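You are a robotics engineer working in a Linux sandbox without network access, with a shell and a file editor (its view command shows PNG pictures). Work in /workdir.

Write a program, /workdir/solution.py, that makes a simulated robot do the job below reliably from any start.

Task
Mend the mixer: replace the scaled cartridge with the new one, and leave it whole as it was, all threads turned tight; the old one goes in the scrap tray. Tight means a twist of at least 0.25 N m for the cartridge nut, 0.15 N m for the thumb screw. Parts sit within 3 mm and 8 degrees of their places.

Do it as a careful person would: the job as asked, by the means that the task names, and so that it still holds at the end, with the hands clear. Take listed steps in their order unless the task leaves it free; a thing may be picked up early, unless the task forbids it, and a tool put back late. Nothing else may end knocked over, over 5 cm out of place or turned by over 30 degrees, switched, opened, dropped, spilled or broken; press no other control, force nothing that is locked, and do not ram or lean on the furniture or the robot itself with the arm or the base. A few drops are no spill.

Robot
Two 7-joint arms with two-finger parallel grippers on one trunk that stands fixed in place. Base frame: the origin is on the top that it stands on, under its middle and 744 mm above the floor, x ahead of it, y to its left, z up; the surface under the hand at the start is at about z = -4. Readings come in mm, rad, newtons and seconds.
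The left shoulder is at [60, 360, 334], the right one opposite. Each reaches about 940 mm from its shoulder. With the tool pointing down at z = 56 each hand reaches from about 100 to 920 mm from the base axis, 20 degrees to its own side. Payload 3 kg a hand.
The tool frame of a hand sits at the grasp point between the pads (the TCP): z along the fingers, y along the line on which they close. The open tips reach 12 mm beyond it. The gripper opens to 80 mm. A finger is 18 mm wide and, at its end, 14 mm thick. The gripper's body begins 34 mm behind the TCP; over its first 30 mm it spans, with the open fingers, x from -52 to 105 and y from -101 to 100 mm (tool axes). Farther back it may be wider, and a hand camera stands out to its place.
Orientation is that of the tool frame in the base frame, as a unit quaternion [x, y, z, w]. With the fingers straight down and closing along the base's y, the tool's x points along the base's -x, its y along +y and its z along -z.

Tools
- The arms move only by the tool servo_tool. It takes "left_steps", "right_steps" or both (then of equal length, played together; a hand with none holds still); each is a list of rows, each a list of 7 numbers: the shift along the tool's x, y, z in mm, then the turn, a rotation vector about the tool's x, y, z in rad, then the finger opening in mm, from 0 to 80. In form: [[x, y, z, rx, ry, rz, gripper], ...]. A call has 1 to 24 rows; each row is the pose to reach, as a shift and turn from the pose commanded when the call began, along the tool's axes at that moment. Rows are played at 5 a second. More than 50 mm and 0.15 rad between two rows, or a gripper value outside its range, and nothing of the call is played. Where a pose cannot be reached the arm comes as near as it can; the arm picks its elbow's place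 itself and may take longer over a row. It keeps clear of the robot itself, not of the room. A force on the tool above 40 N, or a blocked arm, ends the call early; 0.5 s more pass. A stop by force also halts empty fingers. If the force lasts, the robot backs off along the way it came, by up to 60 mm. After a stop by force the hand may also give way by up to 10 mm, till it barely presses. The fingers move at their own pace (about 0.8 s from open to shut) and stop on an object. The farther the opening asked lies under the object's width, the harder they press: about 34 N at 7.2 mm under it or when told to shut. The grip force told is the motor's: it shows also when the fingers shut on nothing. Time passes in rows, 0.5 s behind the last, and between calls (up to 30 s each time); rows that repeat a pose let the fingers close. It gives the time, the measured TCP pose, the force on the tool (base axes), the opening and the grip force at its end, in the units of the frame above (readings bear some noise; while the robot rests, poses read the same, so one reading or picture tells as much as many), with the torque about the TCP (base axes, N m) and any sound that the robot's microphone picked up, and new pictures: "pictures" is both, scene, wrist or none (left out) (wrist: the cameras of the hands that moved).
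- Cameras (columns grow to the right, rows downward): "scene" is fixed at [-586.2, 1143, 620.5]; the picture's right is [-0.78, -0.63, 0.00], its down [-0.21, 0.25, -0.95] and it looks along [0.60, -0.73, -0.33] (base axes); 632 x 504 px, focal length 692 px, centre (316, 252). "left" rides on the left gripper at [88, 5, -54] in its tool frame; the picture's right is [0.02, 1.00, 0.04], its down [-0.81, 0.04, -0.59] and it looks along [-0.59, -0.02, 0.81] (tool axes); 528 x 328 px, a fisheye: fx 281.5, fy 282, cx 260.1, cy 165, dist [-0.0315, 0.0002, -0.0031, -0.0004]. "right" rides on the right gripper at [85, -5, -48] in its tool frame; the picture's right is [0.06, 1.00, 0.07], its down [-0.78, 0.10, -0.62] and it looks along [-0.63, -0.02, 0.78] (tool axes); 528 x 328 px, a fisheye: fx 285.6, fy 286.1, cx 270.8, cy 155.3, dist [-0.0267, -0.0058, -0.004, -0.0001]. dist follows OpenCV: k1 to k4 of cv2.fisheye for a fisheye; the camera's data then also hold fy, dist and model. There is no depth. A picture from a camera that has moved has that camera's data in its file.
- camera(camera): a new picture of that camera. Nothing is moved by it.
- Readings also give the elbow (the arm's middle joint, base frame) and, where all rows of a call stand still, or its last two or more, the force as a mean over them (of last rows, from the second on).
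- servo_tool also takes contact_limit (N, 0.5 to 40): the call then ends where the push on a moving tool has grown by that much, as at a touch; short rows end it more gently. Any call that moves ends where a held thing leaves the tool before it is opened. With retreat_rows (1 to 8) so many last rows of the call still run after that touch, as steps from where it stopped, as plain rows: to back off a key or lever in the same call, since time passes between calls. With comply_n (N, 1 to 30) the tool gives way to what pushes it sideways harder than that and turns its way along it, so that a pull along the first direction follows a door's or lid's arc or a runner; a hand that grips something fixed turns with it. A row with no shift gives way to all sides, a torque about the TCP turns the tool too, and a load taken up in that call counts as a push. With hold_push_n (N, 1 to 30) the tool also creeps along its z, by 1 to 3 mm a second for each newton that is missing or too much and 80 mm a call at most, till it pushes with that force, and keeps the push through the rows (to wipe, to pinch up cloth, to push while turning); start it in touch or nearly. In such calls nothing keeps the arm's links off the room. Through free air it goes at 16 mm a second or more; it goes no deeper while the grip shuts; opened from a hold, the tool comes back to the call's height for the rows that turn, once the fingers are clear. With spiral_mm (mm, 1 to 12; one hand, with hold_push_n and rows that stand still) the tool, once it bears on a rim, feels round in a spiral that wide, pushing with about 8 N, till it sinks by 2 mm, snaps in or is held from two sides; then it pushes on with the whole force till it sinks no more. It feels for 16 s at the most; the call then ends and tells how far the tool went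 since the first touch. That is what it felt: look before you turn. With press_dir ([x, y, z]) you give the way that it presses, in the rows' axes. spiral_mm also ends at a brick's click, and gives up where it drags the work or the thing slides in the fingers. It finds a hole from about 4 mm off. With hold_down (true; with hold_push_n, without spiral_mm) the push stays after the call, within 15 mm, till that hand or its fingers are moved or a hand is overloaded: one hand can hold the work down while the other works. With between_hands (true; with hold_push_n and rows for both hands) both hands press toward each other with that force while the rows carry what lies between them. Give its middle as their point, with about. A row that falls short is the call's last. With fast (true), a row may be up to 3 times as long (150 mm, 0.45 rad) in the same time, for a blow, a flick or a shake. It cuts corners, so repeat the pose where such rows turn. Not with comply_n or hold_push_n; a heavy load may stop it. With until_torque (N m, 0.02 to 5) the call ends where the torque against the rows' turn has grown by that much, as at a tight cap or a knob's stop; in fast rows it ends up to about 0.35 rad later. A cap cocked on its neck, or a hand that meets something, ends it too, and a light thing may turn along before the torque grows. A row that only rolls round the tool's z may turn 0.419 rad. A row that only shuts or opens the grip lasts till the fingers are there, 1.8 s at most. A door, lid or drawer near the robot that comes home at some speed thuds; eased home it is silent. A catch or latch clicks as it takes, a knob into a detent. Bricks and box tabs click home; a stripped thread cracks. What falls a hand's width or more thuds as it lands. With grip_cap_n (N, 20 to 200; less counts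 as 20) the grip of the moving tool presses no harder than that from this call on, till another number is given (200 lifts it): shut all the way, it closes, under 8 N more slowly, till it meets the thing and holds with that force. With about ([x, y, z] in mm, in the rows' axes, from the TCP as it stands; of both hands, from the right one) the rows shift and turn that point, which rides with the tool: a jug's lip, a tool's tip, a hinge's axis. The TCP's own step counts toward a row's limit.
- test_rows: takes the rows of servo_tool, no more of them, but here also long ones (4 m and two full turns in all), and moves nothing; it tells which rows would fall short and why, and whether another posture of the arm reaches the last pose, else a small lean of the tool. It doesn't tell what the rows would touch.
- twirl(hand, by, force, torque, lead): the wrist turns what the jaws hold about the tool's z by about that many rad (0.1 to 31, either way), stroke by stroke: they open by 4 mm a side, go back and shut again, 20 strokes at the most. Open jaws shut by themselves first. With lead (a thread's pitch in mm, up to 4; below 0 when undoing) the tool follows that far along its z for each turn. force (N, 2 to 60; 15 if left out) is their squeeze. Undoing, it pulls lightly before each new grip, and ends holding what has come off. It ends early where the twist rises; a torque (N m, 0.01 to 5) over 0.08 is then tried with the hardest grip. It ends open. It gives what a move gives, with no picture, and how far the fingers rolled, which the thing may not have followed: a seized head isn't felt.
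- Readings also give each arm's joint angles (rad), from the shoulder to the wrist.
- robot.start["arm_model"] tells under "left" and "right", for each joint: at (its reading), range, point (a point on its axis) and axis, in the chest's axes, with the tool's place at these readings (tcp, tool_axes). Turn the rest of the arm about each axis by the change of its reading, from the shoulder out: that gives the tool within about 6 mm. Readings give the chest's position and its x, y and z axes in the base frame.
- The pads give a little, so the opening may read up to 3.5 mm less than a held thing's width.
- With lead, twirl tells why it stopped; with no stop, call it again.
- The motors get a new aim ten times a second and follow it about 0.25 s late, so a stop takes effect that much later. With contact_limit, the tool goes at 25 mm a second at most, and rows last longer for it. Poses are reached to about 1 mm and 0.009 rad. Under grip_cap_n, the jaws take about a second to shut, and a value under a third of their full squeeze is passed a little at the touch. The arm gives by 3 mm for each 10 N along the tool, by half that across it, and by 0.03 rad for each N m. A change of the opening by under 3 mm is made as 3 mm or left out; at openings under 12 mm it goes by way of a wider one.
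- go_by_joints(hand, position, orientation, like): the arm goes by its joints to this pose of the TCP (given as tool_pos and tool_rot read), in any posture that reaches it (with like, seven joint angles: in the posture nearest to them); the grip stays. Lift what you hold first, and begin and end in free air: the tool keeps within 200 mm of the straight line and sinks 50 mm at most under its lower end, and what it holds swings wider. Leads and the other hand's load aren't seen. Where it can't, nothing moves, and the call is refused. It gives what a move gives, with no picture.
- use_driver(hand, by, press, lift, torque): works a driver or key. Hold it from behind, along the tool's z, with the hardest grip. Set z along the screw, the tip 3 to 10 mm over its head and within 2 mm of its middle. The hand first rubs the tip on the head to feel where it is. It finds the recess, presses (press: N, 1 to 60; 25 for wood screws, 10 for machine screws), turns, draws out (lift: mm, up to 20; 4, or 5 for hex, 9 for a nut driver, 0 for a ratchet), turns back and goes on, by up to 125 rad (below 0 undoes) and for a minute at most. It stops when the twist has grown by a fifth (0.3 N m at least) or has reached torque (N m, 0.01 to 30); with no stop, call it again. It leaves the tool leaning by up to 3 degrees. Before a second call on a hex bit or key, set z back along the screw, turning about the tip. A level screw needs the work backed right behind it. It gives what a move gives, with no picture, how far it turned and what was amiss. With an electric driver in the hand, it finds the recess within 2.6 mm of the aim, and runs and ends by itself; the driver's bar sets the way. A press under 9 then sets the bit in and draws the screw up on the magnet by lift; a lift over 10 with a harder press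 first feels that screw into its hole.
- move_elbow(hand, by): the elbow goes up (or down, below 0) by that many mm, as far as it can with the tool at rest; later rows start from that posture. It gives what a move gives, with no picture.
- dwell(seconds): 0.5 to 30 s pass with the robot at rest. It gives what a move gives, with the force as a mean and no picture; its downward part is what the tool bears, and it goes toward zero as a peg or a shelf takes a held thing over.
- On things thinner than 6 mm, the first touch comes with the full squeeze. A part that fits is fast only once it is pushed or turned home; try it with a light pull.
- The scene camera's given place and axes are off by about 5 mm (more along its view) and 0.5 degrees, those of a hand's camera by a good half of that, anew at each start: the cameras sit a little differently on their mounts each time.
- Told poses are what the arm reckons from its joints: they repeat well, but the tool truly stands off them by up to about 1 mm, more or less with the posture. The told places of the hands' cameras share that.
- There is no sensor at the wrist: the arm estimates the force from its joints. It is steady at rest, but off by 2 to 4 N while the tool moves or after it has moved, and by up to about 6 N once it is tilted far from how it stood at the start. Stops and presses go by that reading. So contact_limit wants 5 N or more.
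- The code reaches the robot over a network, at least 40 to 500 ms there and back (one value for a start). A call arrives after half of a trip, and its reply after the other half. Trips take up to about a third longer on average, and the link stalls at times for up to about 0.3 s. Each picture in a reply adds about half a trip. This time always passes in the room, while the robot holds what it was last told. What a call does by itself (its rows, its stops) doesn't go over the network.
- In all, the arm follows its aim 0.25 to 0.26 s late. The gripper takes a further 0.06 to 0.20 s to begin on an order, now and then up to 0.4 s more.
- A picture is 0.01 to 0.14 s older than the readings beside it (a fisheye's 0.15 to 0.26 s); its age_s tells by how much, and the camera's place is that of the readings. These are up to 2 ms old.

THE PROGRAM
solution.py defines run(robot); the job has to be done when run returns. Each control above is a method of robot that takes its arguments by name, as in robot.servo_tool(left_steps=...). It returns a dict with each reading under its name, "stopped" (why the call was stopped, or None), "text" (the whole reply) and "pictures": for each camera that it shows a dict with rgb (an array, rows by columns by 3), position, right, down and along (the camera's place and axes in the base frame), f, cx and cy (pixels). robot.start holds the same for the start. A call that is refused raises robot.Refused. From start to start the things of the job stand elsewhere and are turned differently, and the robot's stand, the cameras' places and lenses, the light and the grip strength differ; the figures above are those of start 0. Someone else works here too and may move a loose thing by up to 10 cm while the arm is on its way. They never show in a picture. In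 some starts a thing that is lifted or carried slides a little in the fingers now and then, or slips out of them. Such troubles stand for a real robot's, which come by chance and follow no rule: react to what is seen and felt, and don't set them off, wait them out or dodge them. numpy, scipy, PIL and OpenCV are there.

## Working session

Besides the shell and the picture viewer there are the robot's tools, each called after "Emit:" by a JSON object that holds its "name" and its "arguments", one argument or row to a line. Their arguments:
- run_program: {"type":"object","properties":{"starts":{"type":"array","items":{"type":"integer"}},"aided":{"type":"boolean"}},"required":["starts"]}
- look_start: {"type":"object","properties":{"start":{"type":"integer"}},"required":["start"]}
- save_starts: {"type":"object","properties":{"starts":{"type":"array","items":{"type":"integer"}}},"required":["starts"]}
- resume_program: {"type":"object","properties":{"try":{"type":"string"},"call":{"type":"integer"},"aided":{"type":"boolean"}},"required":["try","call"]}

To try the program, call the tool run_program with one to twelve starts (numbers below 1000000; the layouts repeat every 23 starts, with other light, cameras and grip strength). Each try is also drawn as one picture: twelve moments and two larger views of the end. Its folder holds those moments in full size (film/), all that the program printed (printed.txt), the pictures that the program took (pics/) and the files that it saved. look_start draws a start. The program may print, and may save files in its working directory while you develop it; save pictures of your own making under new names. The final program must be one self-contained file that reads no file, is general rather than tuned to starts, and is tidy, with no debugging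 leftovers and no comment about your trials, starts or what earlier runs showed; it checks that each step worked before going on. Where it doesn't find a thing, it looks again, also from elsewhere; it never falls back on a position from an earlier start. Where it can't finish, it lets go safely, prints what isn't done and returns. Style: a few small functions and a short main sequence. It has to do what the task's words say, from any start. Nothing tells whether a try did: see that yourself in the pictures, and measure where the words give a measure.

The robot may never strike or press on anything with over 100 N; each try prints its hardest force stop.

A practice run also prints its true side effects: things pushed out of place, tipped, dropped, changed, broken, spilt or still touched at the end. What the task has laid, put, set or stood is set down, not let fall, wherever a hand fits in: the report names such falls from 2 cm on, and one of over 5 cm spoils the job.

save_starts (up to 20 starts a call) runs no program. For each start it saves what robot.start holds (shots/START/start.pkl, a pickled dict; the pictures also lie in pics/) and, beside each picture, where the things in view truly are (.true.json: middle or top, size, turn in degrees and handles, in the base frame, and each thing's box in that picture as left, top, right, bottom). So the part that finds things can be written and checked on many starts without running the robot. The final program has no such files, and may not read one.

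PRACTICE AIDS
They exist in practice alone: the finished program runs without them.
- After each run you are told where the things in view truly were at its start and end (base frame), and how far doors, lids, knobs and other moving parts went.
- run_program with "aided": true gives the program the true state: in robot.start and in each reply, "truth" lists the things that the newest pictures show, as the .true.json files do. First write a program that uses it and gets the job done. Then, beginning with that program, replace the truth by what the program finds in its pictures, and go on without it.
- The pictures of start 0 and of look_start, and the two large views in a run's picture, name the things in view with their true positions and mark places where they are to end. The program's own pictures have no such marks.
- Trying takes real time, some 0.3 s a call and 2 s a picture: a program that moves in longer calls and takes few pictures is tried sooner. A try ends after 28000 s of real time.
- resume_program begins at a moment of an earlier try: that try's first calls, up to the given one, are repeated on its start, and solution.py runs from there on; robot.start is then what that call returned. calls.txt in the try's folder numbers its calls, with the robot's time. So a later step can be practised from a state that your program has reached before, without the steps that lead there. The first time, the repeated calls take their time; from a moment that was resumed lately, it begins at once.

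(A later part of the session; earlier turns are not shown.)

Emit:
{"name": "run_program", "arguments": {
  "starts": [139,143,115,119,122,125,121,124,128,131,136,130],
  "aided": true
}}

```text
start 139: the program ran to its end; ended at 226 s after 123 calls; force stops 0; side effects: mt lever is still touched; picture: runs/026_start139/film.png
truly, at the start (base frame, mm): new cartridge middle [163.0, 251.0, 35.0], turned 145.0 degrees; mixer handle middle [133.0, 119.0, 131.0], turned -97.0 degrees; tap shroud middle [164.0, 116.0, 110.0], turned -97.0 degrees; thumb screw middle [164.0, 116.0, 141.0], turned -140.0 degrees; scrap top [177.0, -104.0, -2.0], turned -95.0 degrees; leaflet middle [494.0, 370.0, 118.0], turned -109.0 degrees; screw rest middle [204.0, 420.0, 4.0], turned -144.0 degrees
truly, at the end (base frame, mm): new cartridge middle [163.0, 251.0, 35.0], turned 145.0 degrees; mixer handle middle [132.0, 119.0, 131.0], turned -97.0 degrees; tap shroud middle [164.0, 116.0, 110.0], turned -97.0 degrees; thumb screw middle [164.0, 116.0, 144.0], turned -166.0 degrees; scrap top [177.0, -104.0, -2.0], turned -95.0 degrees; scrap tray middle [177.0, -104.0, 9.0], turned -95.0 degrees; screw rest middle [204.0, 420.0, 4.0], turned -144.0 degrees; leaflet middle [494.0, 370.0, 118.0], turned -109.0 degrees

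start 143: the program ran to its end; ended at 208 s after 133 calls; force stops 0; side effects: mt lever is still touched; picture: runs/026_start143/film.png
truly, at the start (base frame, mm): new cartridge middle [361.0, 203.0, 42.0], turned 14.0 degrees; mixer handle middle [107.0, 164.0, 149.0], turned -91.0 degrees; tap shroud middle [142.0, 164.0, 124.0], turned -91.0 degrees; thumb screw middle [142.0, 164.0, 159.0], turned 67.0 degrees; scrap top [136.0, -66.0, 1.0], turned -86.0 degrees; leaflet middle [387.0, 529.0, 128.0], turned -93.0 degrees; screw rest middle [130.0, 507.0, 7.0], turned -58.0 degrees
truly, at the end (base frame, mm): new cartridge middle [361.0, 203.0, 42.0], turned 14.0 degrees; mixer handle middle [107.0, 164.0, 148.0], turned -91.0 degrees; tap shroud middle [142.0, 164.0, 124.0], turned -91.0 degrees; thumb screw middle [142.0, 163.0, 163.0], turned -86.0 degrees; scrap top [136.0, -66.0, 1.0], turned -86.0 degrees; scrap tray middle [136.0, -66.0, 12.0], turned -86.0 degrees; screw rest middle [130.0, 507.0, 7.0], turned -58.0 degrees; leaflet middle [387.0, 529.0, 128.0], turned -93.0 degrees

start 115: the program ran to its end; ended at 220 s after 125 calls; force stops 0; side effects: mt lever is still touched; picture: runs/026_start115/film.png
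truly, at the start (base frame, mm): new cartridge middle [28.0, 95.0, 38.0], turned 131.0 degrees; mixer handle middle [108.0, 166.0, 138.0], turned -93.0 degrees; tap shroud middle [140.0, 164.0, 115.0], turned -93.0 degrees; scrap top [162.0, -64.0, 0.0], turned -108.0 degrees; leaflet middle [363.0, 435.0, 120.0], turned -81.0 degrees; screw rest middle [201.0, 397.0, 6.0], turned -104.0 degrees
truly, at the end (base frame, mm): new cartridge middle [28.0, 95.0, 38.0], turned 131.0 degrees; mixer handle middle [108.0, 166.0, 136.0], turned -93.0 degrees; tap shroud middle [140.0, 164.0, 115.0], turned -93.0 degrees; thumb screw middle [140.0, 165.0, 149.0], turned -121.0 degrees; scrap top [162.0, -64.0, 0.0], turned -108.0 degrees; scrap tray middle [162.0, -64.0, 12.0], turned -108.0 degrees; screw rest middle [201.0, 397.0, 6.0], turned -104.0 degrees; leaflet middle [363.0, 435.0, 120.0], turned -81.0 degrees

start 119: the program ran to its end; ended at 226 s after 121 calls; force stops 0; side effects: mt lever is still touched; picture: runs/026_start119/film.png
truly, at the start (base frame, mm): new cartridge middle [210.0, 326.0, 35.0], turned -53.0 degrees; mixer handle middle [115.0, 209.0, 139.0], turned -85.0 degrees; tap shroud middle [149.0, 212.0, 116.0], turned -85.0 degrees; thumb screw middle [149.0, 212.0, 150.0], turned 82.0 degrees; scrap top [188.0, 10.0, -5.0], turned -92.0 degrees; leaflet middle [433.0, 516.0, 123.0], turned -78.0 degrees; screw rest middle [137.0, 461.0, 1.0], turned 123.0 degrees
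truly, at the end (base frame, mm): new cartridge middle [210.0, 326.0, 35.0], turned -53.0 degrees; mixer handle middle [114.0, 209.0, 138.0], turned -85.0 degrees; tap shroud middle [149.0, 212.0, 116.0], turned -85.0 degrees; thumb screw middle [149.0, 212.0, 152.0], turned 53.0 degrees; scrap top [188.0, 10.0, -5.0], turned -92.0 degrees; scrap tray middle [188.0, 10.0, 7.0], turned -92.0 degrees; screw rest middle [137.0, 461.0, 1.0], turned 123.0 degrees; leaflet middle [433.0, 516.0, 123.0], turned -78.0 degrees

start 122: the program ran to its end; ended at 176 s after 112 calls; force stops 0; side effects: mt lever is still touched; picture: runs/026_start122/film.png
truly, at the start (base frame, mm): new cartridge middle [26.0, 201.0, 40.0], turned 26.0 degrees; mixer handle middle [132.0, 98.0, 150.0], turned -104.0 degrees; tap shroud middle [167.0, 90.0, 125.0], turned -104.0 degrees; thumb screw middle [167.0, 90.0, 160.0], turned 38.0 degrees; scrap top [145.0, -144.0, -2.0], turned -104.0 degrees; leaflet middle [483.0, 373.0, 135.0], turned -91.0 degrees; screw rest middle [293.0, 388.0, 5.0], turned 69.0 degrees
truly, at the end (base frame, mm): new cartridge middle [26.0, 201.0, 40.0], turned 26.0 degrees; mixer handle middle [132.0, 98.0, 149.0], turned -104.0 degrees; tap shroud middle [167.0, 90.0, 125.0], turned -104.0 degrees; thumb screw middle [167.0, 90.0, 163.0], turned 135.0 degrees; scrap top [145.0, -144.0, -2.0], turned -104.0 degrees; scrap tray middle [145.0, -144.0, 10.0], turned -104.0 degrees; screw rest middle [293.0, 388.0, 5.0], turned 69.0 degrees; leaflet middle [483.0, 373.0, 135.0], turned -91.0 degrees

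start 125: the program ran to its end; ended at 176 s after 116 calls; force stops 0; side effects: mt lever is still touched; picture: runs/026_start125/film.png
truly, at the start (base frame, mm): new cartridge middle [172.0, 165.0, 41.0], turned 127.0 degrees; mixer handle middle [156.0, -1.0, 146.0], turned -91.0 degrees; tap shroud middle [191.0, -2.0, 123.0], turned -91.0 degrees; scrap top [227.0, -224.0, 0.0], turned -105.0 degrees; leaflet middle [532.0, 179.0, 121.0], turned -87.0 degrees; scrap tray middle [227.0, -224.0, 10.0], turned -105.0 degrees
truly, at the end (base frame, mm): new cartridge middle [172.0, 165.0, 41.0], turned 127.0 degrees; mixer handle middle [156.0, -2.0, 147.0], turned -90.0 degrees; tap shroud middle [191.0, -2.0, 123.0], turned -91.0 degrees; thumb screw middle [190.0, -2.0, 161.0], turned -164.0 degrees; scrap top [227.0, -224.0, 0.0], turned -105.0 degrees; scrap tray middle [227.0, -224.0, 10.0], turned -105.0 degrees; screw rest middle [244.0, 284.0, 6.0], turned -92.0 degrees; leaflet middle [532.0, 179.0, 121.0], turned -87.0 degrees

start 121: the program ran to its end; ended at 185 s after 120 calls; force stops 0; side effects: mt lever is still touched; picture: runs/026_start121/film.png
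truly, at the start (base frame, mm): new cartridge middle [238.0, 345.0, 40.0], turned -42.0 degrees; mixer handle middle [167.0, 172.0, 149.0], turned -99.0 degrees; tap shroud middle [202.0, 166.0, 124.0], turned -99.0 degrees; thumb screw middle [202.0, 166.0, 159.0], turned 2.0 degrees; scrap top [195.0, -67.0, -2.0], turned -90.0 degrees; leaflet middle [442.0, 346.0, 118.0], turned -99.0 degrees; screw rest middle [227.0, 427.0, 5.0], turned -72.0 degrees
truly, at the end (base frame, mm): new cartridge middle [238.0, 345.0, 40.0], turned -42.0 degrees; mixer handle middle [167.0, 172.0, 147.0], turned -99.0 degrees; tap shroud middle [202.0, 166.0, 124.0], turned -99.0 degrees; thumb screw middle [202.0, 167.0, 162.0], turned -27.0 degrees; scrap top [195.0, -67.0, -2.0], turned -90.0 degrees; scrap tray middle [195.0, -67.0, 8.0], turned -90.0 degrees; screw rest middle [227.0, 427.0, 5.0], turned -72.0 degrees; leaflet middle [442.0, 346.0, 118.0], turned -99.0 degrees

start 124: the program ran to its end; ended at 164 s after 111 calls; force stops 0; side effects: mt lever is still touched; picture: runs/026_start124/film.png
truly, at the start (base frame, mm): new cartridge middle [149.0, 230.0, 36.0], turned -137.0 degrees; mixer handle middle [141.0, 92.0, 131.0], turned -90.0 degrees; tap shroud middle [173.0, 92.0, 110.0], turned -90.0 degrees; thumb screw middle [173.0, 92.0, 142.0], turned 39.0 degrees; scrap top [203.0, -118.0, -1.0], turned -103.0 degrees; leaflet middle [420.0, 367.0, 117.0], turned -109.0 degrees; screw rest middle [207.0, 318.0, 19.0], turned 164.0 degrees
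truly, at the end (base frame, mm): new cartridge middle [149.0, 230.0, 36.0], turned -137.0 degrees; mixer handle middle [141.0, 92.0, 131.0], turned -90.0 degrees; tap shroud middle [173.0, 92.0, 110.0], turned -90.0 degrees; thumb screw middle [173.0, 92.0, 145.0], turned 132.0 degrees; scrap top [203.0, -118.0, -1.0], turned -103.0 degrees; scrap tray middle [203.0, -118.0, 10.0], turned -103.0 degrees; screw rest middle [207.0, 318.0, 19.0], turned 164.0 degrees; leaflet middle [420.0, 367.0, 117.0], turned -109.0 degrees

start 128: the program ran to its end; ended at 166 s after 111 calls; force stops 0; side effects: mt lever is still touched; picture: runs/026_start128/film.png
truly, at the start (base frame, mm): new cartridge middle [132.0, 188.0, 37.0], turned 134.0 degrees; mixer handle middle [144.0, -2.0, 134.0], turned -96.0 degrees; tap shroud middle [176.0, -5.0, 112.0], turned -96.0 degrees; thumb screw middle [176.0, -5.0, 144.0], turned 103.0 degrees; scrap top [183.0, -233.0, 0.0], turned -105.0 degrees; leaflet middle [461.0, 359.0, 130.0], turned -90.0 degrees; screw rest middle [245.0, 320.0, 6.0], turned -52.0 degrees
truly, at the end (base frame, mm): new cartridge middle [132.0, 188.0, 37.0], turned 134.0 degrees; mixer handle middle [144.0, -2.0, 133.0], turned -96.0 degrees; tap shroud middle [176.0, -5.0, 112.0], turned -96.0 degrees; thumb screw middle [175.0, -5.0, 146.0], turned -158.0 degrees; scrap top [183.0, -233.0, 0.0], turned -105.0 degrees; scrap tray middle [183.0, -233.0, 11.0], turned -105.0 degrees; screw rest middle [245.0, 320.0, 6.0], turned -52.0 degrees

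start 131: the program ran to its end; ended at 195 s after 111 calls; force stops 0; side effects: mt lever is still touched; picture: runs/026_start131/film.png
truly, at the start (base frame, mm): new cartridge middle [96.0, 155.0, 37.0], turned 40.0 degrees; mixer handle middle [142.0, 102.0, 146.0], turned -104.0 degrees; tap shroud middle [177.0, 93.0, 122.0], turned -104.0 degrees; thumb screw middle [177.0, 93.0, 159.0], turned -84.0 degrees; scrap top [126.0, -152.0, -5.0], turned -124.0 degrees; leaflet middle [524.0, 403.0, 121.0], turned -108.0 degrees
truly, at the end (base frame, mm): new cartridge middle [96.0, 155.0, 37.0], turned 40.0 degrees; mixer handle middle [142.0, 103.0, 146.0], turned -104.0 degrees; tap shroud middle [177.0, 93.0, 122.0], turned -104.0 degrees; thumb screw middle [177.0, 94.0, 161.0], turned 11.0 degrees; scrap top [126.0, -152.0, -5.0], turned -124.0 degrees; scrap tray middle [126.0, -152.0, 5.0], turned -124.0 degrees; screw rest middle [217.0, 347.0, 2.0], turned -65.0 degrees

start 136: the program ran to its end; ended at 228 s after 131 calls; force stops 0; side effects: mt lever is still touched; picture: runs/026_start136/film.png
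truly, at the start (base frame, mm): new cartridge middle [194.0, 188.0, 34.0], turned 58.0 degrees; mixer handle middle [100.0, 149.0, 130.0], turned -86.0 degrees; tap shroud middle [131.0, 151.0, 108.0], turned -86.0 degrees; thumb screw middle [131.0, 151.0, 138.0], turned -86.0 degrees; scrap top [174.0, -83.0, -2.0], turned -83.0 degrees; leaflet middle [320.0, 477.0, 127.0], turned -89.0 degrees
truly, at the end (base frame, mm): new cartridge middle [194.0, 188.0, 34.0], turned 58.0 degrees; mixer handle middle [100.0, 148.0, 129.0], turned -85.0 degrees; tap shroud middle [131.0, 151.0, 108.0], turned -86.0 degrees; thumb screw middle [131.0, 151.0, 141.0], turned -115.0 degrees; scrap top [174.0, -83.0, -2.0], turned -83.0 degrees; scrap tray middle [174.0, -83.0, 9.0], turned -83.0 degrees; screw rest middle [164.0, 462.0, 3.0], turned -43.0 degrees; leaflet middle [320.0, 477.0, 127.0], turned -89.0 degrees

start 130: the program ran to its end; ended at 170 s after 113 calls; force stops 0; side effects: mt lever is still touched; picture: runs/026_start130/film.png
truly, at the start (base frame, mm): new cartridge middle [236.0, 287.0, 37.0], turned -3.0 degrees; mixer handle middle [152.0, 108.0, 144.0], turned -92.0 degrees; tap shroud middle [187.0, 107.0, 120.0], turned -92.0 degrees; thumb screw middle [187.0, 107.0, 156.0], turned -86.0 degrees; scrap top [209.0, -114.0, -5.0], turned -79.0 degrees; leaflet middle [472.0, 389.0, 127.0], turned -104.0 degrees; screw rest middle [164.0, 433.0, 2.0], turned -81.0 degrees
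truly, at the end (base frame, mm): new cartridge middle [236.0, 287.0, 37.0], turned -3.0 degrees; mixer handle middle [152.0, 108.0, 143.0], turned -92.0 degrees; tap shroud middle [187.0, 107.0, 120.0], turned -92.0 degrees; thumb screw middle [187.0, 107.0, 158.0], turned 11.0 degrees; scrap top [209.0, -114.0, -5.0], turned -79.0 degrees; scrap tray middle [209.0, -114.0, 6.0], turned -79.0 degrees; screw rest middle [164.0, 433.0, 2.0], turned -81.0 degrees; leaflet middle [472.0, 389.0, 127.0], turned -104.0 degrees
```

```bash
cd /workdir; for d in runs/026_*; do echo "== $d $(grep STEP $d/log.txt | tail -1| cut -c8-40) $(tail -1 $d/log.txt | cut -c1-60)"; grep -E -B1 "FELL" $d/log.txt | grep -v '^--' | cut -c1-130 > /tmp/a; grep -E "INJECT |TROUBLE|STOP s|ELBOW|Error" $d/log.txt | grep -v "left the tool \[" | cut -c1-150 | head -9 >> /tmp/a; sort -n -s -k1,1 /tmp/a | sed 's/  */ /g' | head -20; done
```

```text
== runs/026_start115 STEP 3 take_off handle call 119 
IndexError: invalid index to scalar variable.
== runs/026_start119 STEP 3 take_off handle call 115 
IndexError: invalid index to scalar variable.
== runs/026_start121 STEP 3 take_off handle call 114 
IndexError: invalid index to scalar variable.
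== runs/026_start122 STEP 3 take_off handle call 105 
IndexError: invalid index to scalar variable.
== runs/026_start124 STEP 3 take_off handle call 104 
IndexError: invalid index to scalar variable.
== runs/026_start125 STEP 3 take_off handle call 110 
IndexError: invalid index to scalar variable.
== runs/026_start128 STEP 3 take_off handle call 105 
IndexError: invalid index to scalar variable.
== runs/026_start130 STEP 3 take_off handle call 106 
IndexError: invalid index to scalar variable.
== runs/026_start131 STEP 3 take_off handle call 104 
IndexError: invalid index to scalar variable.
== runs/026_start136 STEP 3 take_off handle call 125 
IndexError: invalid index to scalar variable.
== runs/026_start139 STEP 3 take_off handle call 116 
IndexError: invalid index to scalar variable.
== runs/026_start143 STEP 3 take_off handle call 126 
IndexError: invalid index to scalar variable.
```

```bash
cd /workdir && tail -30 runs/026_start139/log.txt && cat dev/main.py
```

```text
  125  STEP 2 unscrew thumb screw call 65
  214  TRUE done thumb screw [164.0, 116.0, 144.0] yaw -166.0 tilt 0 [132.0, 156.0] rel [-0.05 -0.29 15.3] [164.2 115.8 159.1 2.00 0.00] p7
  214  STEP 3 take_off handle call 116
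  225   TRUE held handle [132.0, 119.0, 131.0] yaw -97.0 tilt 3 [119.0, 143.0] rel [-27.8 15.5 5.01] [164.2 115.8 135.9 2.53 0.00] p8
  225  CRASH Traceback (most recent call last):
  File "solution.py", line 869, in run
    try: _run(Spy(robot)); log('END')
         ~~~~^^^^^^^^^^^^
  File "solution.py", line 741, in run
    while steps and job.attempt(*steps[0]):
                    ~~~~~~~~~~~^^^^^^^^^^^
  File "solution.py", line 849, in attempt
    ok = _attempt(job, step, part); tell(job, part, 'done')
  File "solution.py", line 716, in attempt
    action(part)
    ~~~~~~^^^^^^
  File "solution.py", line 817, in g
    try: out = f(*a, **k)
               ~^^^^^^^^^
  File "solution.py", line 617, in take_off
    self.set_down(part)
    ~~~~~~~~~~~~~^^^^^^
  File "solution.py", line 817, in g
    try: out = f(*a, **k)
               ~^^^^^^^^^
  File "solution.py", line 514, in set_down
    for yaw in ([self.seat(part)[0][3]] if part is HANDLE else YAWS)]
                 ~~~~~~~~~~~~~~~~~~^^^
IndexError: invalid index to scalar variable.

"""Mend the mixer: strip it, scrap the scaled cartridge, fit the new one and build it up again.

The right hand does the work. A pose is (x, y, z, yaw, lean): the yaw is about the vertical, the
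lean about the line on which the fingers close. Lengths are in mm.
"""
import re
from dataclasses import dataclass

import cv2
import numpy as np
from scipy import ndimage, signal
from scipy.spatial.transform import Rotation

TIP = 12.0                          # from the TCP to the fingertips
HUB = np.array([300.0, 20.0])       # a place before the robot where the hand can turn freely
RIGHT_BASE, LEFT_BASE = np.array([60.0, -360.0]), np.array([60.0, 360.0])
YAWS = np.arange(-0.8, 4.5, 0.2)    # what the wrist can turn through
WORK_YAW = 2.0                      # keeps the hand's body and camera off the left arm
LOOK_LEAN = 0.5                     # brings what is under the camera into its view
SURVEY = [((400, 0, 470), np.pi / 2), ((200, -30, 470), 0.0), ((200, 170, 470), 0.0)]
BODY = np.array([(x, y, z) for z in (-34, -100, -200) for x in np.linspace(-52, 105, 9)
                 for y in np.linspace(-101, 101, 11) if abs(y) < 45 or (x < 50 and z > -200)])
OPEN_HAND = np.vstack([BODY, [(0, y, z) for y in np.linspace(-54, 54, 7) for z in (-10, 15)]])

LIGHT, RED, YELLOW, BLUE = (1 / 3, 1 / 3, 1 / 3), (1, -1, 0), (0.5, 0.5, -1), (-1, 0, 1)


@dataclass(frozen=True)
class Part:
    """A part at the mixer's nominal size; heights are over the table, with the part fitted."""
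    name: str
    foot: float
    top: float
    tips: float         # how far down the fingertips reach to grip it
    width: float        # between the fingers
    core: float         # opening at which the fingertips bear on its top
    area: float         # that it covers on the table
    tint: tuple         # the colour in which it stands out
    on: tuple           # radii at which it shows that colour from above
    off: tuple          # radii at which it does not
    pitch: float = 0.0
    tight: float = 0.0


SCREW = Part("thumb screw", 141.5, 168.3, 158.3, 21, 0, 400, LIGHT, (0, 4, 7), (15,), 0.8, 0.15)
HANDLE = Part("handle", 134.5, 154.5, 136.5, 41, 28, 2800, LIGHT, (0, 4, 8), (16,))
SHROUD = Part("shroud", 110, 134.3, 113, 46.5, 24, 1900, LIGHT, (14,), (8,))
RING = Part("limiter ring", 121, 130, 122.2, 32, 22, 850, RED, (14,), (5, 22))
NUT = Part("cartridge nut", 102, 121, 113, 37, 28, 1200, YELLOW, (15,), (3, 25), 1.5, 0.25)
OLD = Part("scaled cartridge", 63.5, 149.5, 114, 22.5, 0, 2000, RED, (10.5,), (20,))
NEW = Part("new cartridge", 63.5, 149.5, 131, 9, 0, 2000, BLUE, (10.5,), (3.5, 22))
PARTS = HANDLE, SHROUD, RING, NUT, OLD, NEW
RIM, SPOUT, THREAD_TURNS = 110.0, (55.0, 85.0), 3.6


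class Trouble(Exception):
    """A step did not work."""


def wrap(angle, period=2 * np.pi):
    return (angle + period / 2) % period - period / 2


def heading(angle):
    return np.array([np.cos(angle), np.sin(angle)])


def turn(vector):
    return Rotation.from_rotvec(vector).as_matrix()


def tool_axes(yaw, lean=0.0):
    return turn([0, 0, yaw]) @ np.diag([-1.0, 1.0, -1.0]) @ turn([0, lean, 0])


def raised(pose, by):
    return pose + np.array([0, 0, by, 0, 0])


def backed(pose, height):
    """The pose drawn back up to a height, about along the fingers."""
    along = tool_axes(pose[3], np.clip(pose[4], -0.6, 0.6))[:, 2]
    return pose + np.array([*along * max(height - pose[2], 0) / along[2], 0, 0])


class Hand:
    """Moves the right hand and keeps track of the pose that it was last told."""

    def __init__(self, robot):
        self.robot, self.reply = robot, robot.start
        self.grip = min(80.0, float(self.read("opening")))
        self.held = 0.0         # the width of what it grips
        self.travel = 235.0     # a height at which the hand and its load clear the work
        self.resync()

    def read(self, name):
        return np.array(self.reply["right_" + name], float)

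    @property
    def pos(self):
        return self.read("tool_pos")

    @property
    def axes(self):
        return Rotation.from_quat(self.read("tool_rot")).as_matrix()

    def resync(self):
        self.aim, self.aim_axes = self.pos, self.axes
        near = 1.0 - self.read("joint angles")[6]
        yaw = near + wrap(np.arctan2(-self.axes[0, 1], self.axes[1, 1]) - near)
        along = tool_axes(yaw).T @ self.axes[:, 2]
        self.pose = np.array([*self.pos, yaw, np.arctan2(along[0], along[2])])

    def path(self, route, step=45.0):
        poses = [self.pose]
        for goal in route:
            gap = goal - poses[-1]
            count = int(max(np.linalg.norm(gap[:3]) / step, np.linalg.norm(gap[3:]) / 0.125)) + 1
            poses += list(np.linspace(poses[-1], goal, count + 1))
        return poses[2:]

    def rows(self, poses):
        rows = [np.zeros(7)]
        for pose in poses:
            spin = Rotation.from_matrix(self.aim_axes.T @ tool_axes(*pose[3:])).as_rotvec()
            if np.linalg.norm(spin - rows[-1][3:6]) > np.pi:
                spin *= 1 - 2 * np.pi / np.linalg.norm(spin)
            rows.append([*self.aim_axes.T @ (pose[:3] - self.aim), *spin, self.grip])
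        return np.array(rows[1:]).tolist()

    def play(self, rows, **limits):
        """Play rows; tell whether one of the limits stopped them."""
        self.reply = self.robot.servo_tool(right_steps=rows, **limits)
        why = self.reply["stopped"] or ("a pose is out of reach" if "out of reach" in self.reply["text"] else "")
        if self.read("opening") < self.held - 3:
            why = "the held thing left the tool"
        if why:
            self.resync()
            if not limits or re.search("left the tool|out of reach", why):
                raise Trouble(why)
        else:
            self.aim = self.aim + self.aim_axes @ rows[-1][:3]
            self.aim_axes = self.aim_axes @ turn(rows[-1][3:6])
        return bool(why)

    def move(self, *route, step=45.0, **limits):
        """Go through the poses or until a touch; after a move in free air, the measured pose trims the aim."""
        poses = self.path(route, step)
        while poses:
            now, poses = poses[:24], poses[24:]
            if self.play(self.rows(now), **limits):
                return
            self.pose = now[-1]
            if limits and self.pos[2] > self.pose[2] + 1.5:
                return self.rise(self.pos[2] - self.pose[2])
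        if step > 10:
            slant = Rotation.from_matrix(self.axes @ self.aim_axes.T).as_rotvec()
            self.aim, self.aim_axes = self.aim + 0.3 * (self.pos - self.aim), turn(0.3 * slant) @ self.aim_axes

    def rise(self, by):
        self.move(raised(self.pose, by), step=8)

    def lower(self, pose, force=8.0):
        """Come down on a pose until something bears the hand; tell how far over the pose that is."""
        for _ in range(4):
            before = self.pos[2]
            self.move(raised(pose, -6 - 0.3 * force), step=min(2, 45 / force), contact_limit=force)
            if self.pos[2] < pose[2] + 1.5 or self.pos[2] > before - 1:
                break
        return self.pos[2] - pose[2]

    def roll(self, yaw, pace=0.41, **limits):
        by = self.pose[3] - yaw
        count = min(int(abs(by) / pace) + 1, 24)
        if not self.play([[0, 0, 0, 0, 0, by * (k + 1) / count, self.grip] for k in range(count)], **limits):
            self.pose = np.array([*self.pose[:3], yaw, self.pose[4]])

    def jaws(self, opening, squeeze=200):
        self.grip, self.held = min(float(opening), 80.0), 0.0
        for _ in range(3):
            if not self.play([[0, 0, 0, 0, 0, 0, self.grip]] * 2, grip_cap_n=squeeze):
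                break
        return float(self.read("opening"))

    def reachable(self, poses):
        """How many of the poses the arm reaches one after the other."""
        short = re.search(r"short: row (\d+)", self.robot.test_rows(right_steps=self.rows(poses))["text"])
        return int(short.group(1)) - 1 if short else len(poses)

    def roll_range(self, position):
        ends = []
        for way in (-1, 1):
            yaws = WORK_YAW + way * np.linspace(0, 2.2, 16)
            ends.append(yaws[max(self.reachable([np.array([*position, yaw, 0]) for yaw in yaws]) - 2, 0)])
        return ends

    def routes(self, goal):
        """Ways to a pose over the work, the plainest first. A load is first drawn straight up."""
        if not self.held and np.linalg.norm(goal[:2] - self.pose[:2]) < 8 and abs(goal[4] - self.pose[4]) < 0.05:
            return [[raised(pose, max(goal[2], self.pose[2]) - pose[2]) for pose in (self.pose, goal)]]
        up = 35 if self.pose[2] < 90 else max(self.travel - self.pose[2], 0)
        draw = [raised(self.pose, min(by, up)) for by in (2, 6, 12, 22, 38, up)] if self.held else [self.pose]
        high, low = ([backed(pose, self.travel - less) for pose in (draw[-1], goal)] for less in (0, 22))
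        detour = [high[0], *(np.array([*HUB, *pose[2:]]) for pose in high), high[1]]
        return [draw + high, draw + detour] if self.held else [high, detour, low]

    def plan(self, poses, over, margins):
        """The first pose that is within reach with the widest of the margins, and a route to a point over it."""
        for margin in margins:
            for pose in np.array(poses, float):
                spare = [pose + [*margin * heading(k * np.pi / 2), -6, 0.05 * (-1) ** k, 0] for k in range(4)]
                for route in self.routes(raised(pose, over)):
                    path = self.path([*route, raised(pose, over)])
                    trial = path[::-(len(path) // 20 + 1)][::-1] + spare
                    missed = len(trial) - self.reachable(trial)
                    if not missed:
                        return pose, route
                    if missed <= len(spare):
                        break
        raise Trouble("no way to reach it")

    def approach(self, poses, over=0.0, margins=(20, 1)):
        """Travel to a point over the first pose that is well within reach; give that pose."""
        if abs(self.read("joint angles")[2]) > 0.6 and not self.held:
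            self.reply = self.robot.move_elbow(hand="right", by=200)
        pose, route = self.plan(poses, over, margins)
        self.move(*route, raised(pose, over), step=32 if self.held else 45)
        return pose


def project(picture, points):
    """Fisheye pixels of points in the base frame."""
    ray = (points - picture["position"]) @ np.array([picture[k] for k in ("right", "down", "along")]).T
    aside = np.linalg.norm(ray[..., :2], axis=-1, keepdims=True) + 1e-9
    angle = np.arctan2(aside, ray[..., 2:])
    angle = angle * np.polyval([*picture["dist"][::-1], 1.0], angle ** 2)
    return ray[..., :2] / aside * angle * [picture["f"], picture["fy"]] + [picture["cx"], picture["cy"]]


def sample(picture, xy, z):
    """Log colours on a grid of places at height z, and where the picture shows them."""
    pixels = project(picture, np.insert(xy, 2, z, -1)).astype(np.float32)
    colour = cv2.remap(picture["log"], pixels, None, cv2.INTER_LINEAR, borderMode=cv2.BORDER_REPLICATE)
    return colour, np.all((pixels > [30, 1]) & (pixels < picture["limits"]), -1)


class Map:
    """A picture laid out on a level square; rows run along x, columns along y."""

    def __init__(self, picture, centre, z, half, step):
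        ticks = np.arange(-round(half / step), round(half / step) + 1) * float(step)
        self.step, self.z, self.eye = step, z, picture["position"]
        self.xy = np.stack(np.meshgrid(centre[0] + ticks, centre[1] + ticks, indexing="ij"), -1)
        self.colour, self.shown = sample(picture, self.xy, z)

    def away(self, place):
        return np.hypot(self.xy[:, :1, 0] - place[0], self.xy[:1, :, 1] - place[1])

    def behind(self, place, radius, z):
        """The cells that a level disc at height z hides."""
        gain = (self.eye[2] - self.z) / (self.eye[2] - z)
        return self.away(self.eye[:2] + gain * (place - self.eye[:2])) < gain * radius

    def circles(self, radii):
        n = int(max(radii) / self.step) + 1
        radius = np.hypot(*np.mgrid[-n:n + 1, -n:n + 1])
        return np.uint8(np.any([abs(radius - r / self.step) <= 0.5 for r in radii], 0))

    def slopes(self, blur):
        smooth = cv2.GaussianBlur(self.colour, (0, 0), blur / self.step)
        return np.dstack(np.gradient(smooth, self.step, axis=(0, 1)))

    def depth(self, mask):
        """Distance of each cell from the nearest one outside the mask."""
        return ndimage.distance_transform_edt(mask) * self.step

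    def peak(self, score):
        best = np.argmax(score)
        return float(score.flat[best]), self.xy.reshape(-1, 2)[best]


def best(matches):
    """The place of the match with the highest score."""
    return max(matches, key=lambda match: match[0])[1]


def round_match(view, part, scale):
    """By what contrast a place looks most like the part's top, and that place."""
    tint = view.colour @ np.float32(part.tint)
    contrast = (cv2.erode(tint, view.circles(np.multiply(part.on, scale)))
                - cv2.dilate(tint, view.circles(np.multiply(part.off, scale))))
    return view.peak(contrast * (view.depth(np.pad(view.shown[1:-1, 1:-1], 1)) > max(part.on + part.off)))


def middle(picture, place, z, radius):
    """The point near a place about which the edges within the radius are symmetric."""
    view = Map(picture, place, z, radius + 2, 0.25)
    edges = view.slopes(0.5) * np.clip(radius + 1 - view.away(place), 0, 1)[..., None]
    mirrored = -signal.fftconvolve(edges, edges, mode="same", axes=(0, 1)).sum(-1)
    return (place + view.peak(mirrored * (view.away(place) < 8))[1]) / 2


def bar_angle(picture, place, z, length, half_width):
< truncated lines 335-473 >
...ch the hand has room, the roomiest and easiest first."""
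        (places, radii, _, tops), costs = map(np.array, zip(*self.obstacles())), []
        for pose in np.array(poses, float):
            axes = tool_axes(*pose[3:])
            body = pose[:3] + shape @ axes.T
            gaps = np.maximum(np.linalg.norm(body[:, None, :2] - places, axis=-1) - radii, body[:, 2:] - tops)
            gap = min(gaps.min(), body[:, 2].min() - self.table, 3 * room)
            cells = np.int32((body[:, :2] - self.floor.xy[0, 0]) / self.floor.step).clip(0, len(self.bare) - 1)
            clutter = np.mean(~self.bare[tuple(cells.T)] & (body[:, 2] < 300) & (body[:, 0] > self.axis[0] + 100))
            wrist = np.linalg.norm(pose[:2] - 250 * axes[:2, 2] - HUB)
            strain = 0.1 * abs(pose[3] - WORK_YAW) + abs(pose[4]) + (wrist + pose[2]) / 300
            costs.append(room / gap + 6 * clutter + strain if gap > room else np.inf)
        return [poses[k] for k in np.argsort(costs) if costs[k] < np.inf]

    def free_place(self):
        """A place on the bare table with room for the hand, near the mixer."""
        floor = self.floor
        keep_off = [(RIGHT_BASE, 240), (LEFT_BASE, 280), (self.tray, 90), (self.axis, 110)]
        apart = np.min([floor.away(place) - radius for place, radius, *_ in self.obstacles() + keep_off], 0)
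        room = np.minimum(floor.depth(self.bare | (floor.away(self.tray) < 130)), 140) + 2 * np.minimum(apart, 80)
        return floor.peak(room - 0.1 * floor.away(self.axis))[1]


class Job:
    """The steps of the repair. Each can be begun again after trouble."""

    def __init__(self, robot):
        self.hand = Hand(robot)
        self.bench = Bench(self.hand)
        self.hang = None        # while a part is carried: how far its foot is under the TCP

    def at_mixer(self, height, yaw=WORK_YAW, lean=0.0):
        """The pose on the mixer's axis with the fingertips at a nominal height."""
        return np.array([*self.bench.axis, self.bench.level(height) + TIP, yaw, lean])

    def seat(self, part):
        """The pose that holds a loose part on the mixer: on the stem's flats, or beside the lever."""
        yaw = {HANDLE: self.bench.lever - 0.5, NEW: self.bench.lever - np.pi / 2}.get(part, WORK_YAW)
        return raised(self.at_mixer(part.tips, yaw), THREAD_TURNS * part.pitch)

    def release(self, by=16):
        self.hand.jaws(self.hand.read("opening") + by)
        self.hang, self.hand.travel = None, self.bench.level(SCREW.top) + 42

    def shut_on(self, width, squeeze=200):
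        self.hand.held = self.hand.jaws(0, squeeze)
        if abs(self.hand.held - width * self.bench.scale) > 3:
            raise Trouble("the fingers did not find the part")

    def straddle(self, poses, width):
        """Bring the open fingers down round a part, at the first of the poses that can be reached."""
        self.hand.jaws(width * self.bench.scale + 20)
        pose = self.hand.approach(poses, 35)
        for _ in range(2):
            if self.hand.pos[2] > pose[2] + 2:
                self.hand.move(pose, step=4, contact_limit=10)
        if self.hand.pos[2] > pose[2] + 10:
            raise Trouble("the fingers met something")

    def grip(self, part, poses):
        bench = self.bench
        self.straddle(poses, part.width)
        self.shut_on(part.width, 28 if part in (SHROUD, RING) else 200)
        self.hang = (part.tips - part.foot) * bench.scale + TIP
        self.hand.travel = bench.level(RIM + 6 if part in (OLD, NEW) else OLD.top) + self.hang + 16

    def set_down(self, part, place=None, lean=None):
        """Stand the carried part at a place, or else at a free one."""
        hand, bench = self.hand, self.bench
        bench.places.pop(part, None)
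        place = bench.free_place() if place is None else place
        poses = [[*place, bench.table + self.hang, yaw, hand.pose[4] if lean is None else lean]
                 for yaw in ([self.seat(part)[0][3]] if part is HANDLE else YAWS)]
        if not -7 < hand.lower(hand.approach(bench.ranked(poses), 25)) < 18:
            raise Trouble("it does not come to rest where it should")
        bench.places[part] = place
        self.release()
        hand.rise(50)

    def touch(self, pose, over):
        """The height of what lies under the shut fingertips, within some way of a pose."""
        self.hand.approach([pose], over)
        self.hand.jaws(0)
        self.hand.lower(raised(pose, -over))
        height = self.hand.pos[2] - TIP
        self.hand.rise(20)
        if height < pose[2] - TIP - over:
            raise Trouble("there is nothing to touch")
        return height

    def feel(self, part, force=8.0):
        """Press on the part's place with the fingertips; tell how far too high it stands."""
        pose = self.hand.approach([self.at_mixer(part.top)], 30)
        self.hand.jaws(part.core * self.bench.scale)
        high = self.hand.lower(pose, force)
        self.hand.move(raised(pose, 30))
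        return high

    def see_screw(self):
        sight = self.bench.find(SCREW, self.bench.axis, self.bench.level(SCREW.top))
        if not sight:
            raise Trouble("the mixer is not in sight")
        return sight

    def measure(self, part):
        """Find the mixer by its screw; feel the table, the mixer's size and its axis, and true the camera."""
        hand, bench = self.hand, self.bench
        bench.survey()
        bench.table = self.touch(np.array([*bench.free_place(), bench.table + TIP, WORK_YAW, 0]), 20)
        bench.axis = self.see_screw()[0]
        bench.scale = (self.touch(self.at_mixer(part.top), 25) - bench.table) / part.top
        hand.travel = bench.level(part.top) + 42
        seen, picture = self.see_screw()
        bench.lever = bench.lever_angle(picture, seen, bench.level(HANDLE.top))
        self.straddle([self.at_mixer(part.tips)], part.width)
        for side in (-1, 1, -1, 1):
            hand.roll(WORK_YAW + side * 0.7)
            hand.move(self.at_mixer(part.tips, hand.pose[3]))
            self.shut_on(part.width)
            across = hand.axes[:2, 1]
            bench.axis = bench.axis + across * ((hand.pos[:2] - bench.axis) @ across)
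            self.release()
        hand.roll(WORK_YAW)
        error = picture["hand"].T @ [*bench.axis - seen, 0]
        bench.mount_error += error
        for picture in bench.pictures:
            picture["position"] += picture["hand"] @ error

    def strokes(self, part, way):
        """Grip a threaded part anew for each stroke, out (way 1) or in (-1); give the yaw to turn to."""
        hand, turns, home = self.hand, 0.0, self.at_mixer(part.tips)
        self.straddle([raised(home, 3)], part.width)
        begin, end = hand.roll_range(raised(home, 8)[:3])[::way]
        while turns < 2.5 * THREAD_TURNS and begin != end:
            out = min(turns, THREAD_TURNS) if way > 0 else max(THREAD_TURNS - turns, 0)
            hand.move([*raised(home, out * part.pitch)[:3], hand.pose[3], 0], step=20)
            hand.roll(begin)
            self.shut_on(part.width)
            yield end
            turns += max(abs(hand.pose[3] - begin) / (2 * np.pi), 0.2)
        raise Trouble("the thread does not come to its end")

    def unscrew(self, part):
        """Turn a part out until it follows a light pull, and leave it standing on its thread."""
        hand = self.hand
        for yaw in self.strokes(part, 1):
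            hand.roll(yaw)
            before = hand.pos[2]
            hand.rise(4)
            free = hand.pos[2] > before + 2
            hand.rise(-4)
            self.release(12)
            if free:
                return hand.roll(WORK_YAW)

    def tighten(self, part):
        """Turn a part in until the twist that the fingers hold against it shows that it is tight."""
        hand, firm = self.hand, 0
        for yaw in self.strokes(part, -1):
            hand.rise(-2)
            hand.roll(yaw + 0.25, pace=0.2, until_torque=part.tight + 0.12)
            hand.roll(hand.pose[3] - 0.15, pace=0.03)
            twist = hand.read("wrist_torque")[2]
            self.release(12)
            firm += twist - hand.read("wrist_torque")[2] > 1.15 * part.tight
            if firm == 2:
                break
        hand.roll(WORK_YAW)
        if abs(self.feel(part)) > 2:
            raise Trouble("it is tight short of its place")

    def take_off(self, part):
        """Lift a part off the mixer and stand it on the table."""
        if part not in self.bench.places:
            self.grip(part, [self.seat(part)])
            self.set_down(part)

    def stand_up(self, part, cells):
        """Take a lying cartridge by its neck and bring it into the open, upright if the grip allows."""
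        bench, way = self.bench, thin_end(cells)
        neck = cells.mean(0) + 25 * bench.scale * heading(way)
        poses = [[*neck, bench.level(19), WORK_YAW + wrap(way + about - WORK_YAW), lean] for about, lean in
                 ((0, 0.8), (np.pi, -0.42), (0, 0), (np.pi, 0), (0, 0.45), (np.pi, 0.45), (0, -0.4), (np.pi, 0.8))]
        self.grip(OLD, bench.ranked(poses[:2]) + bench.ranked(poses[2:]))
        lean = self.hand.pose[4] - np.pi / 2 * np.cos(self.hand.pose[3] - way)
        if not -0.85 < lean < 1.25:
            self.hang, lean = 19 * bench.scale, None
        self.set_down(part, lean=lean)

    def fetch(self, part, lean=0.0):
        """Find a part on the table and lift it upright; from a cramped place it is first moved into the open."""
        bench = self.bench
        top = bench.level(part.top - part.foot)
        for _ in range(5):
            sight = bench.find(part, bench.places[part], top + 12 * (part is HANDLE))
            if not sight:
                cells = bench.search(part)
                if cells is None:
                    raise Trouble("it is not in sight")
                sight = bench.find(part, bench.places[part], top + 12 * (part is HANDLE))
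            if not sight and part in (OLD, NEW):
                self.stand_up(part, cells)
                continue
            if sight:
                (place, picture), yaws = sight, YAWS
                bench.places[part] = place
                if part is HANDLE:
                    yaws = [1.8 + wrap(bench.lever_angle(picture, place, top) - 0.5 - 1.8)]
                if part is NEW:
                    flats = bar_angle(picture, place, top, (-5, 5), np.array([3.3, 6.3]) * bench.scale)
                    yaws = wrap(flats, np.pi) + np.array([0, np.pi])
                poses = bench.ranked([[*place, bench.level(part.tips - part.foot) + TIP, yaw, lean] for yaw in yaws])
                try:
                    pose = self.hand.plan(poses, 35, [20])[0]
                except Trouble:
                    pass
                else:
                    return self.grip(part, [pose])
            hold = OLD if part is NEW else part
            z = bench.level(max(hold.tips - hold.foot, 4)) + TIP
            self.grip(hold, bench.ranked([[*bench.places[part], z, yaw, tilt] for yaw in YAWS
                                          for tilt in (0, -0.35, 0.45, -0.6, 0.7, -0.85)]))
            self.set_down(part)
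        raise Trouble("it cannot be taken up")

    def scrap(self, part):
        """Draw the old cartridge and stand it in the tray, leaning the hand if the tray asks for it."""
        bench = self.bench
        for _ in range(3):
            tray = bench.find_tray()
            if part in bench.places and np.linalg.norm(bench.places[part] - tray) < 25:
                return
            lean = np.clip((np.linalg.norm(tray - RIGHT_BASE) - 340) / 110, -0.65, 0)
            if part in bench.places:
                self.fetch(part, lean)
            else:
                self.grip(part, bench.ranked([self.at_mixer(part.tips, yaw, lean) for yaw in YAWS]))
            self.set_down(part, tray)
        raise Trouble("it is not in the tray")

    def refit(self, part):
        """Bring a part to the mixer, lower it to its place and press it home."""
        hand, pose = self.hand, self.seat(part)
        if part in self.bench.places:
            self.fetch(part)
            hand.approach([pose], hand.travel - pose[2])
            push = 22 if part is NEW else 10
            if hand.lower(pose, push) > 10:
                hand.play([[0, 0, 0, 0, 0, 0, 0]] * 2, hold_push_n=10, spiral_mm=4)
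                hand.resync()
                if hand.lower(np.array([*hand.pose[:2], *pose[2:]]), push) > 10:
                    raise Trouble("it does not go on")
            self.release()
            del self.bench.places[part]
        high = self.feel(part, 30 if part in (SHROUD, NEW) else 8) - THREAD_TURNS * part.pitch
        if high > 3.5:
            self.grip(part, [raised(pose, high)])
        if abs(high) > 3.5:
            raise Trouble("it is not in its place")

    def recover(self, part):
        """After trouble, set down what the hand carries; else let go, and see whether the part has fallen."""
        hand = self.hand
        if self.hang and abs(hand.read("opening") - hand.held) < 3:
            return self.set_down(part)
        fell = self.hang
        self.release(25)
        if fell and self.bench.search(part) is None:
            self.feel(part, 22)

    def attempt(self, step, part):
        """Try a step a few times; tell whether it worked."""
        for action in [step, self.recover] * 4:
            try:
                action(part)
                if action == step:
                    return True
            except (Trouble, self.hand.robot.Refused) as trouble:
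                print(f"{action.__name__} {part.name}: {trouble}")
        return False


def park_left_arm(robot):
    """Fold the left arm, swing it out to its side and stretch it there, which frees the room over the mixer."""
    start = -robot.start["left_joint angles"][0]
    stops = [(a, 380, 511, -0.55, 2.15, 1.54) for a in np.linspace(start, 1.85, int(abs(1.85 - start) / 1.2) + 2)]
    for angle, reach, z, shoulder, elbow, wrist in [*stops, (1.85, 603, 577, 0.25, 1.1, 1.79)]:
        robot.go_by_joints(hand="left", position=[*(LEFT_BASE + reach * heading(angle)).tolist(), z],
                           orientation=Rotation.from_matrix(tool_axes(angle - 0.5)).as_quat().tolist(),
                           like=[-float(angle), shoulder, 0, elbow, 0, wrist, -0.5])


def run(robot):
    park_left_arm(robot)
    job = Job(robot)
    steps = [(job.measure, SCREW), (job.unscrew, SCREW), (job.take_off, HANDLE), (job.take_off, SHROUD),
             (job.take_off, RING), (job.unscrew, NUT), (job.take_off, NUT), (job.scrap, OLD),
             (job.refit, NEW), (job.refit, NUT), (job.tighten, NUT), (job.refit, RING),
             (job.refit, SHROUD), (job.refit, HANDLE), (job.tighten, SCREW), (job.scrap, OLD)]
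    while steps and job.attempt(*steps[0]):
        steps.pop(0)
    if steps:
        print("Not done:", ", ".join(f"{step.__name__} {part.name}" for step, part in steps))
```

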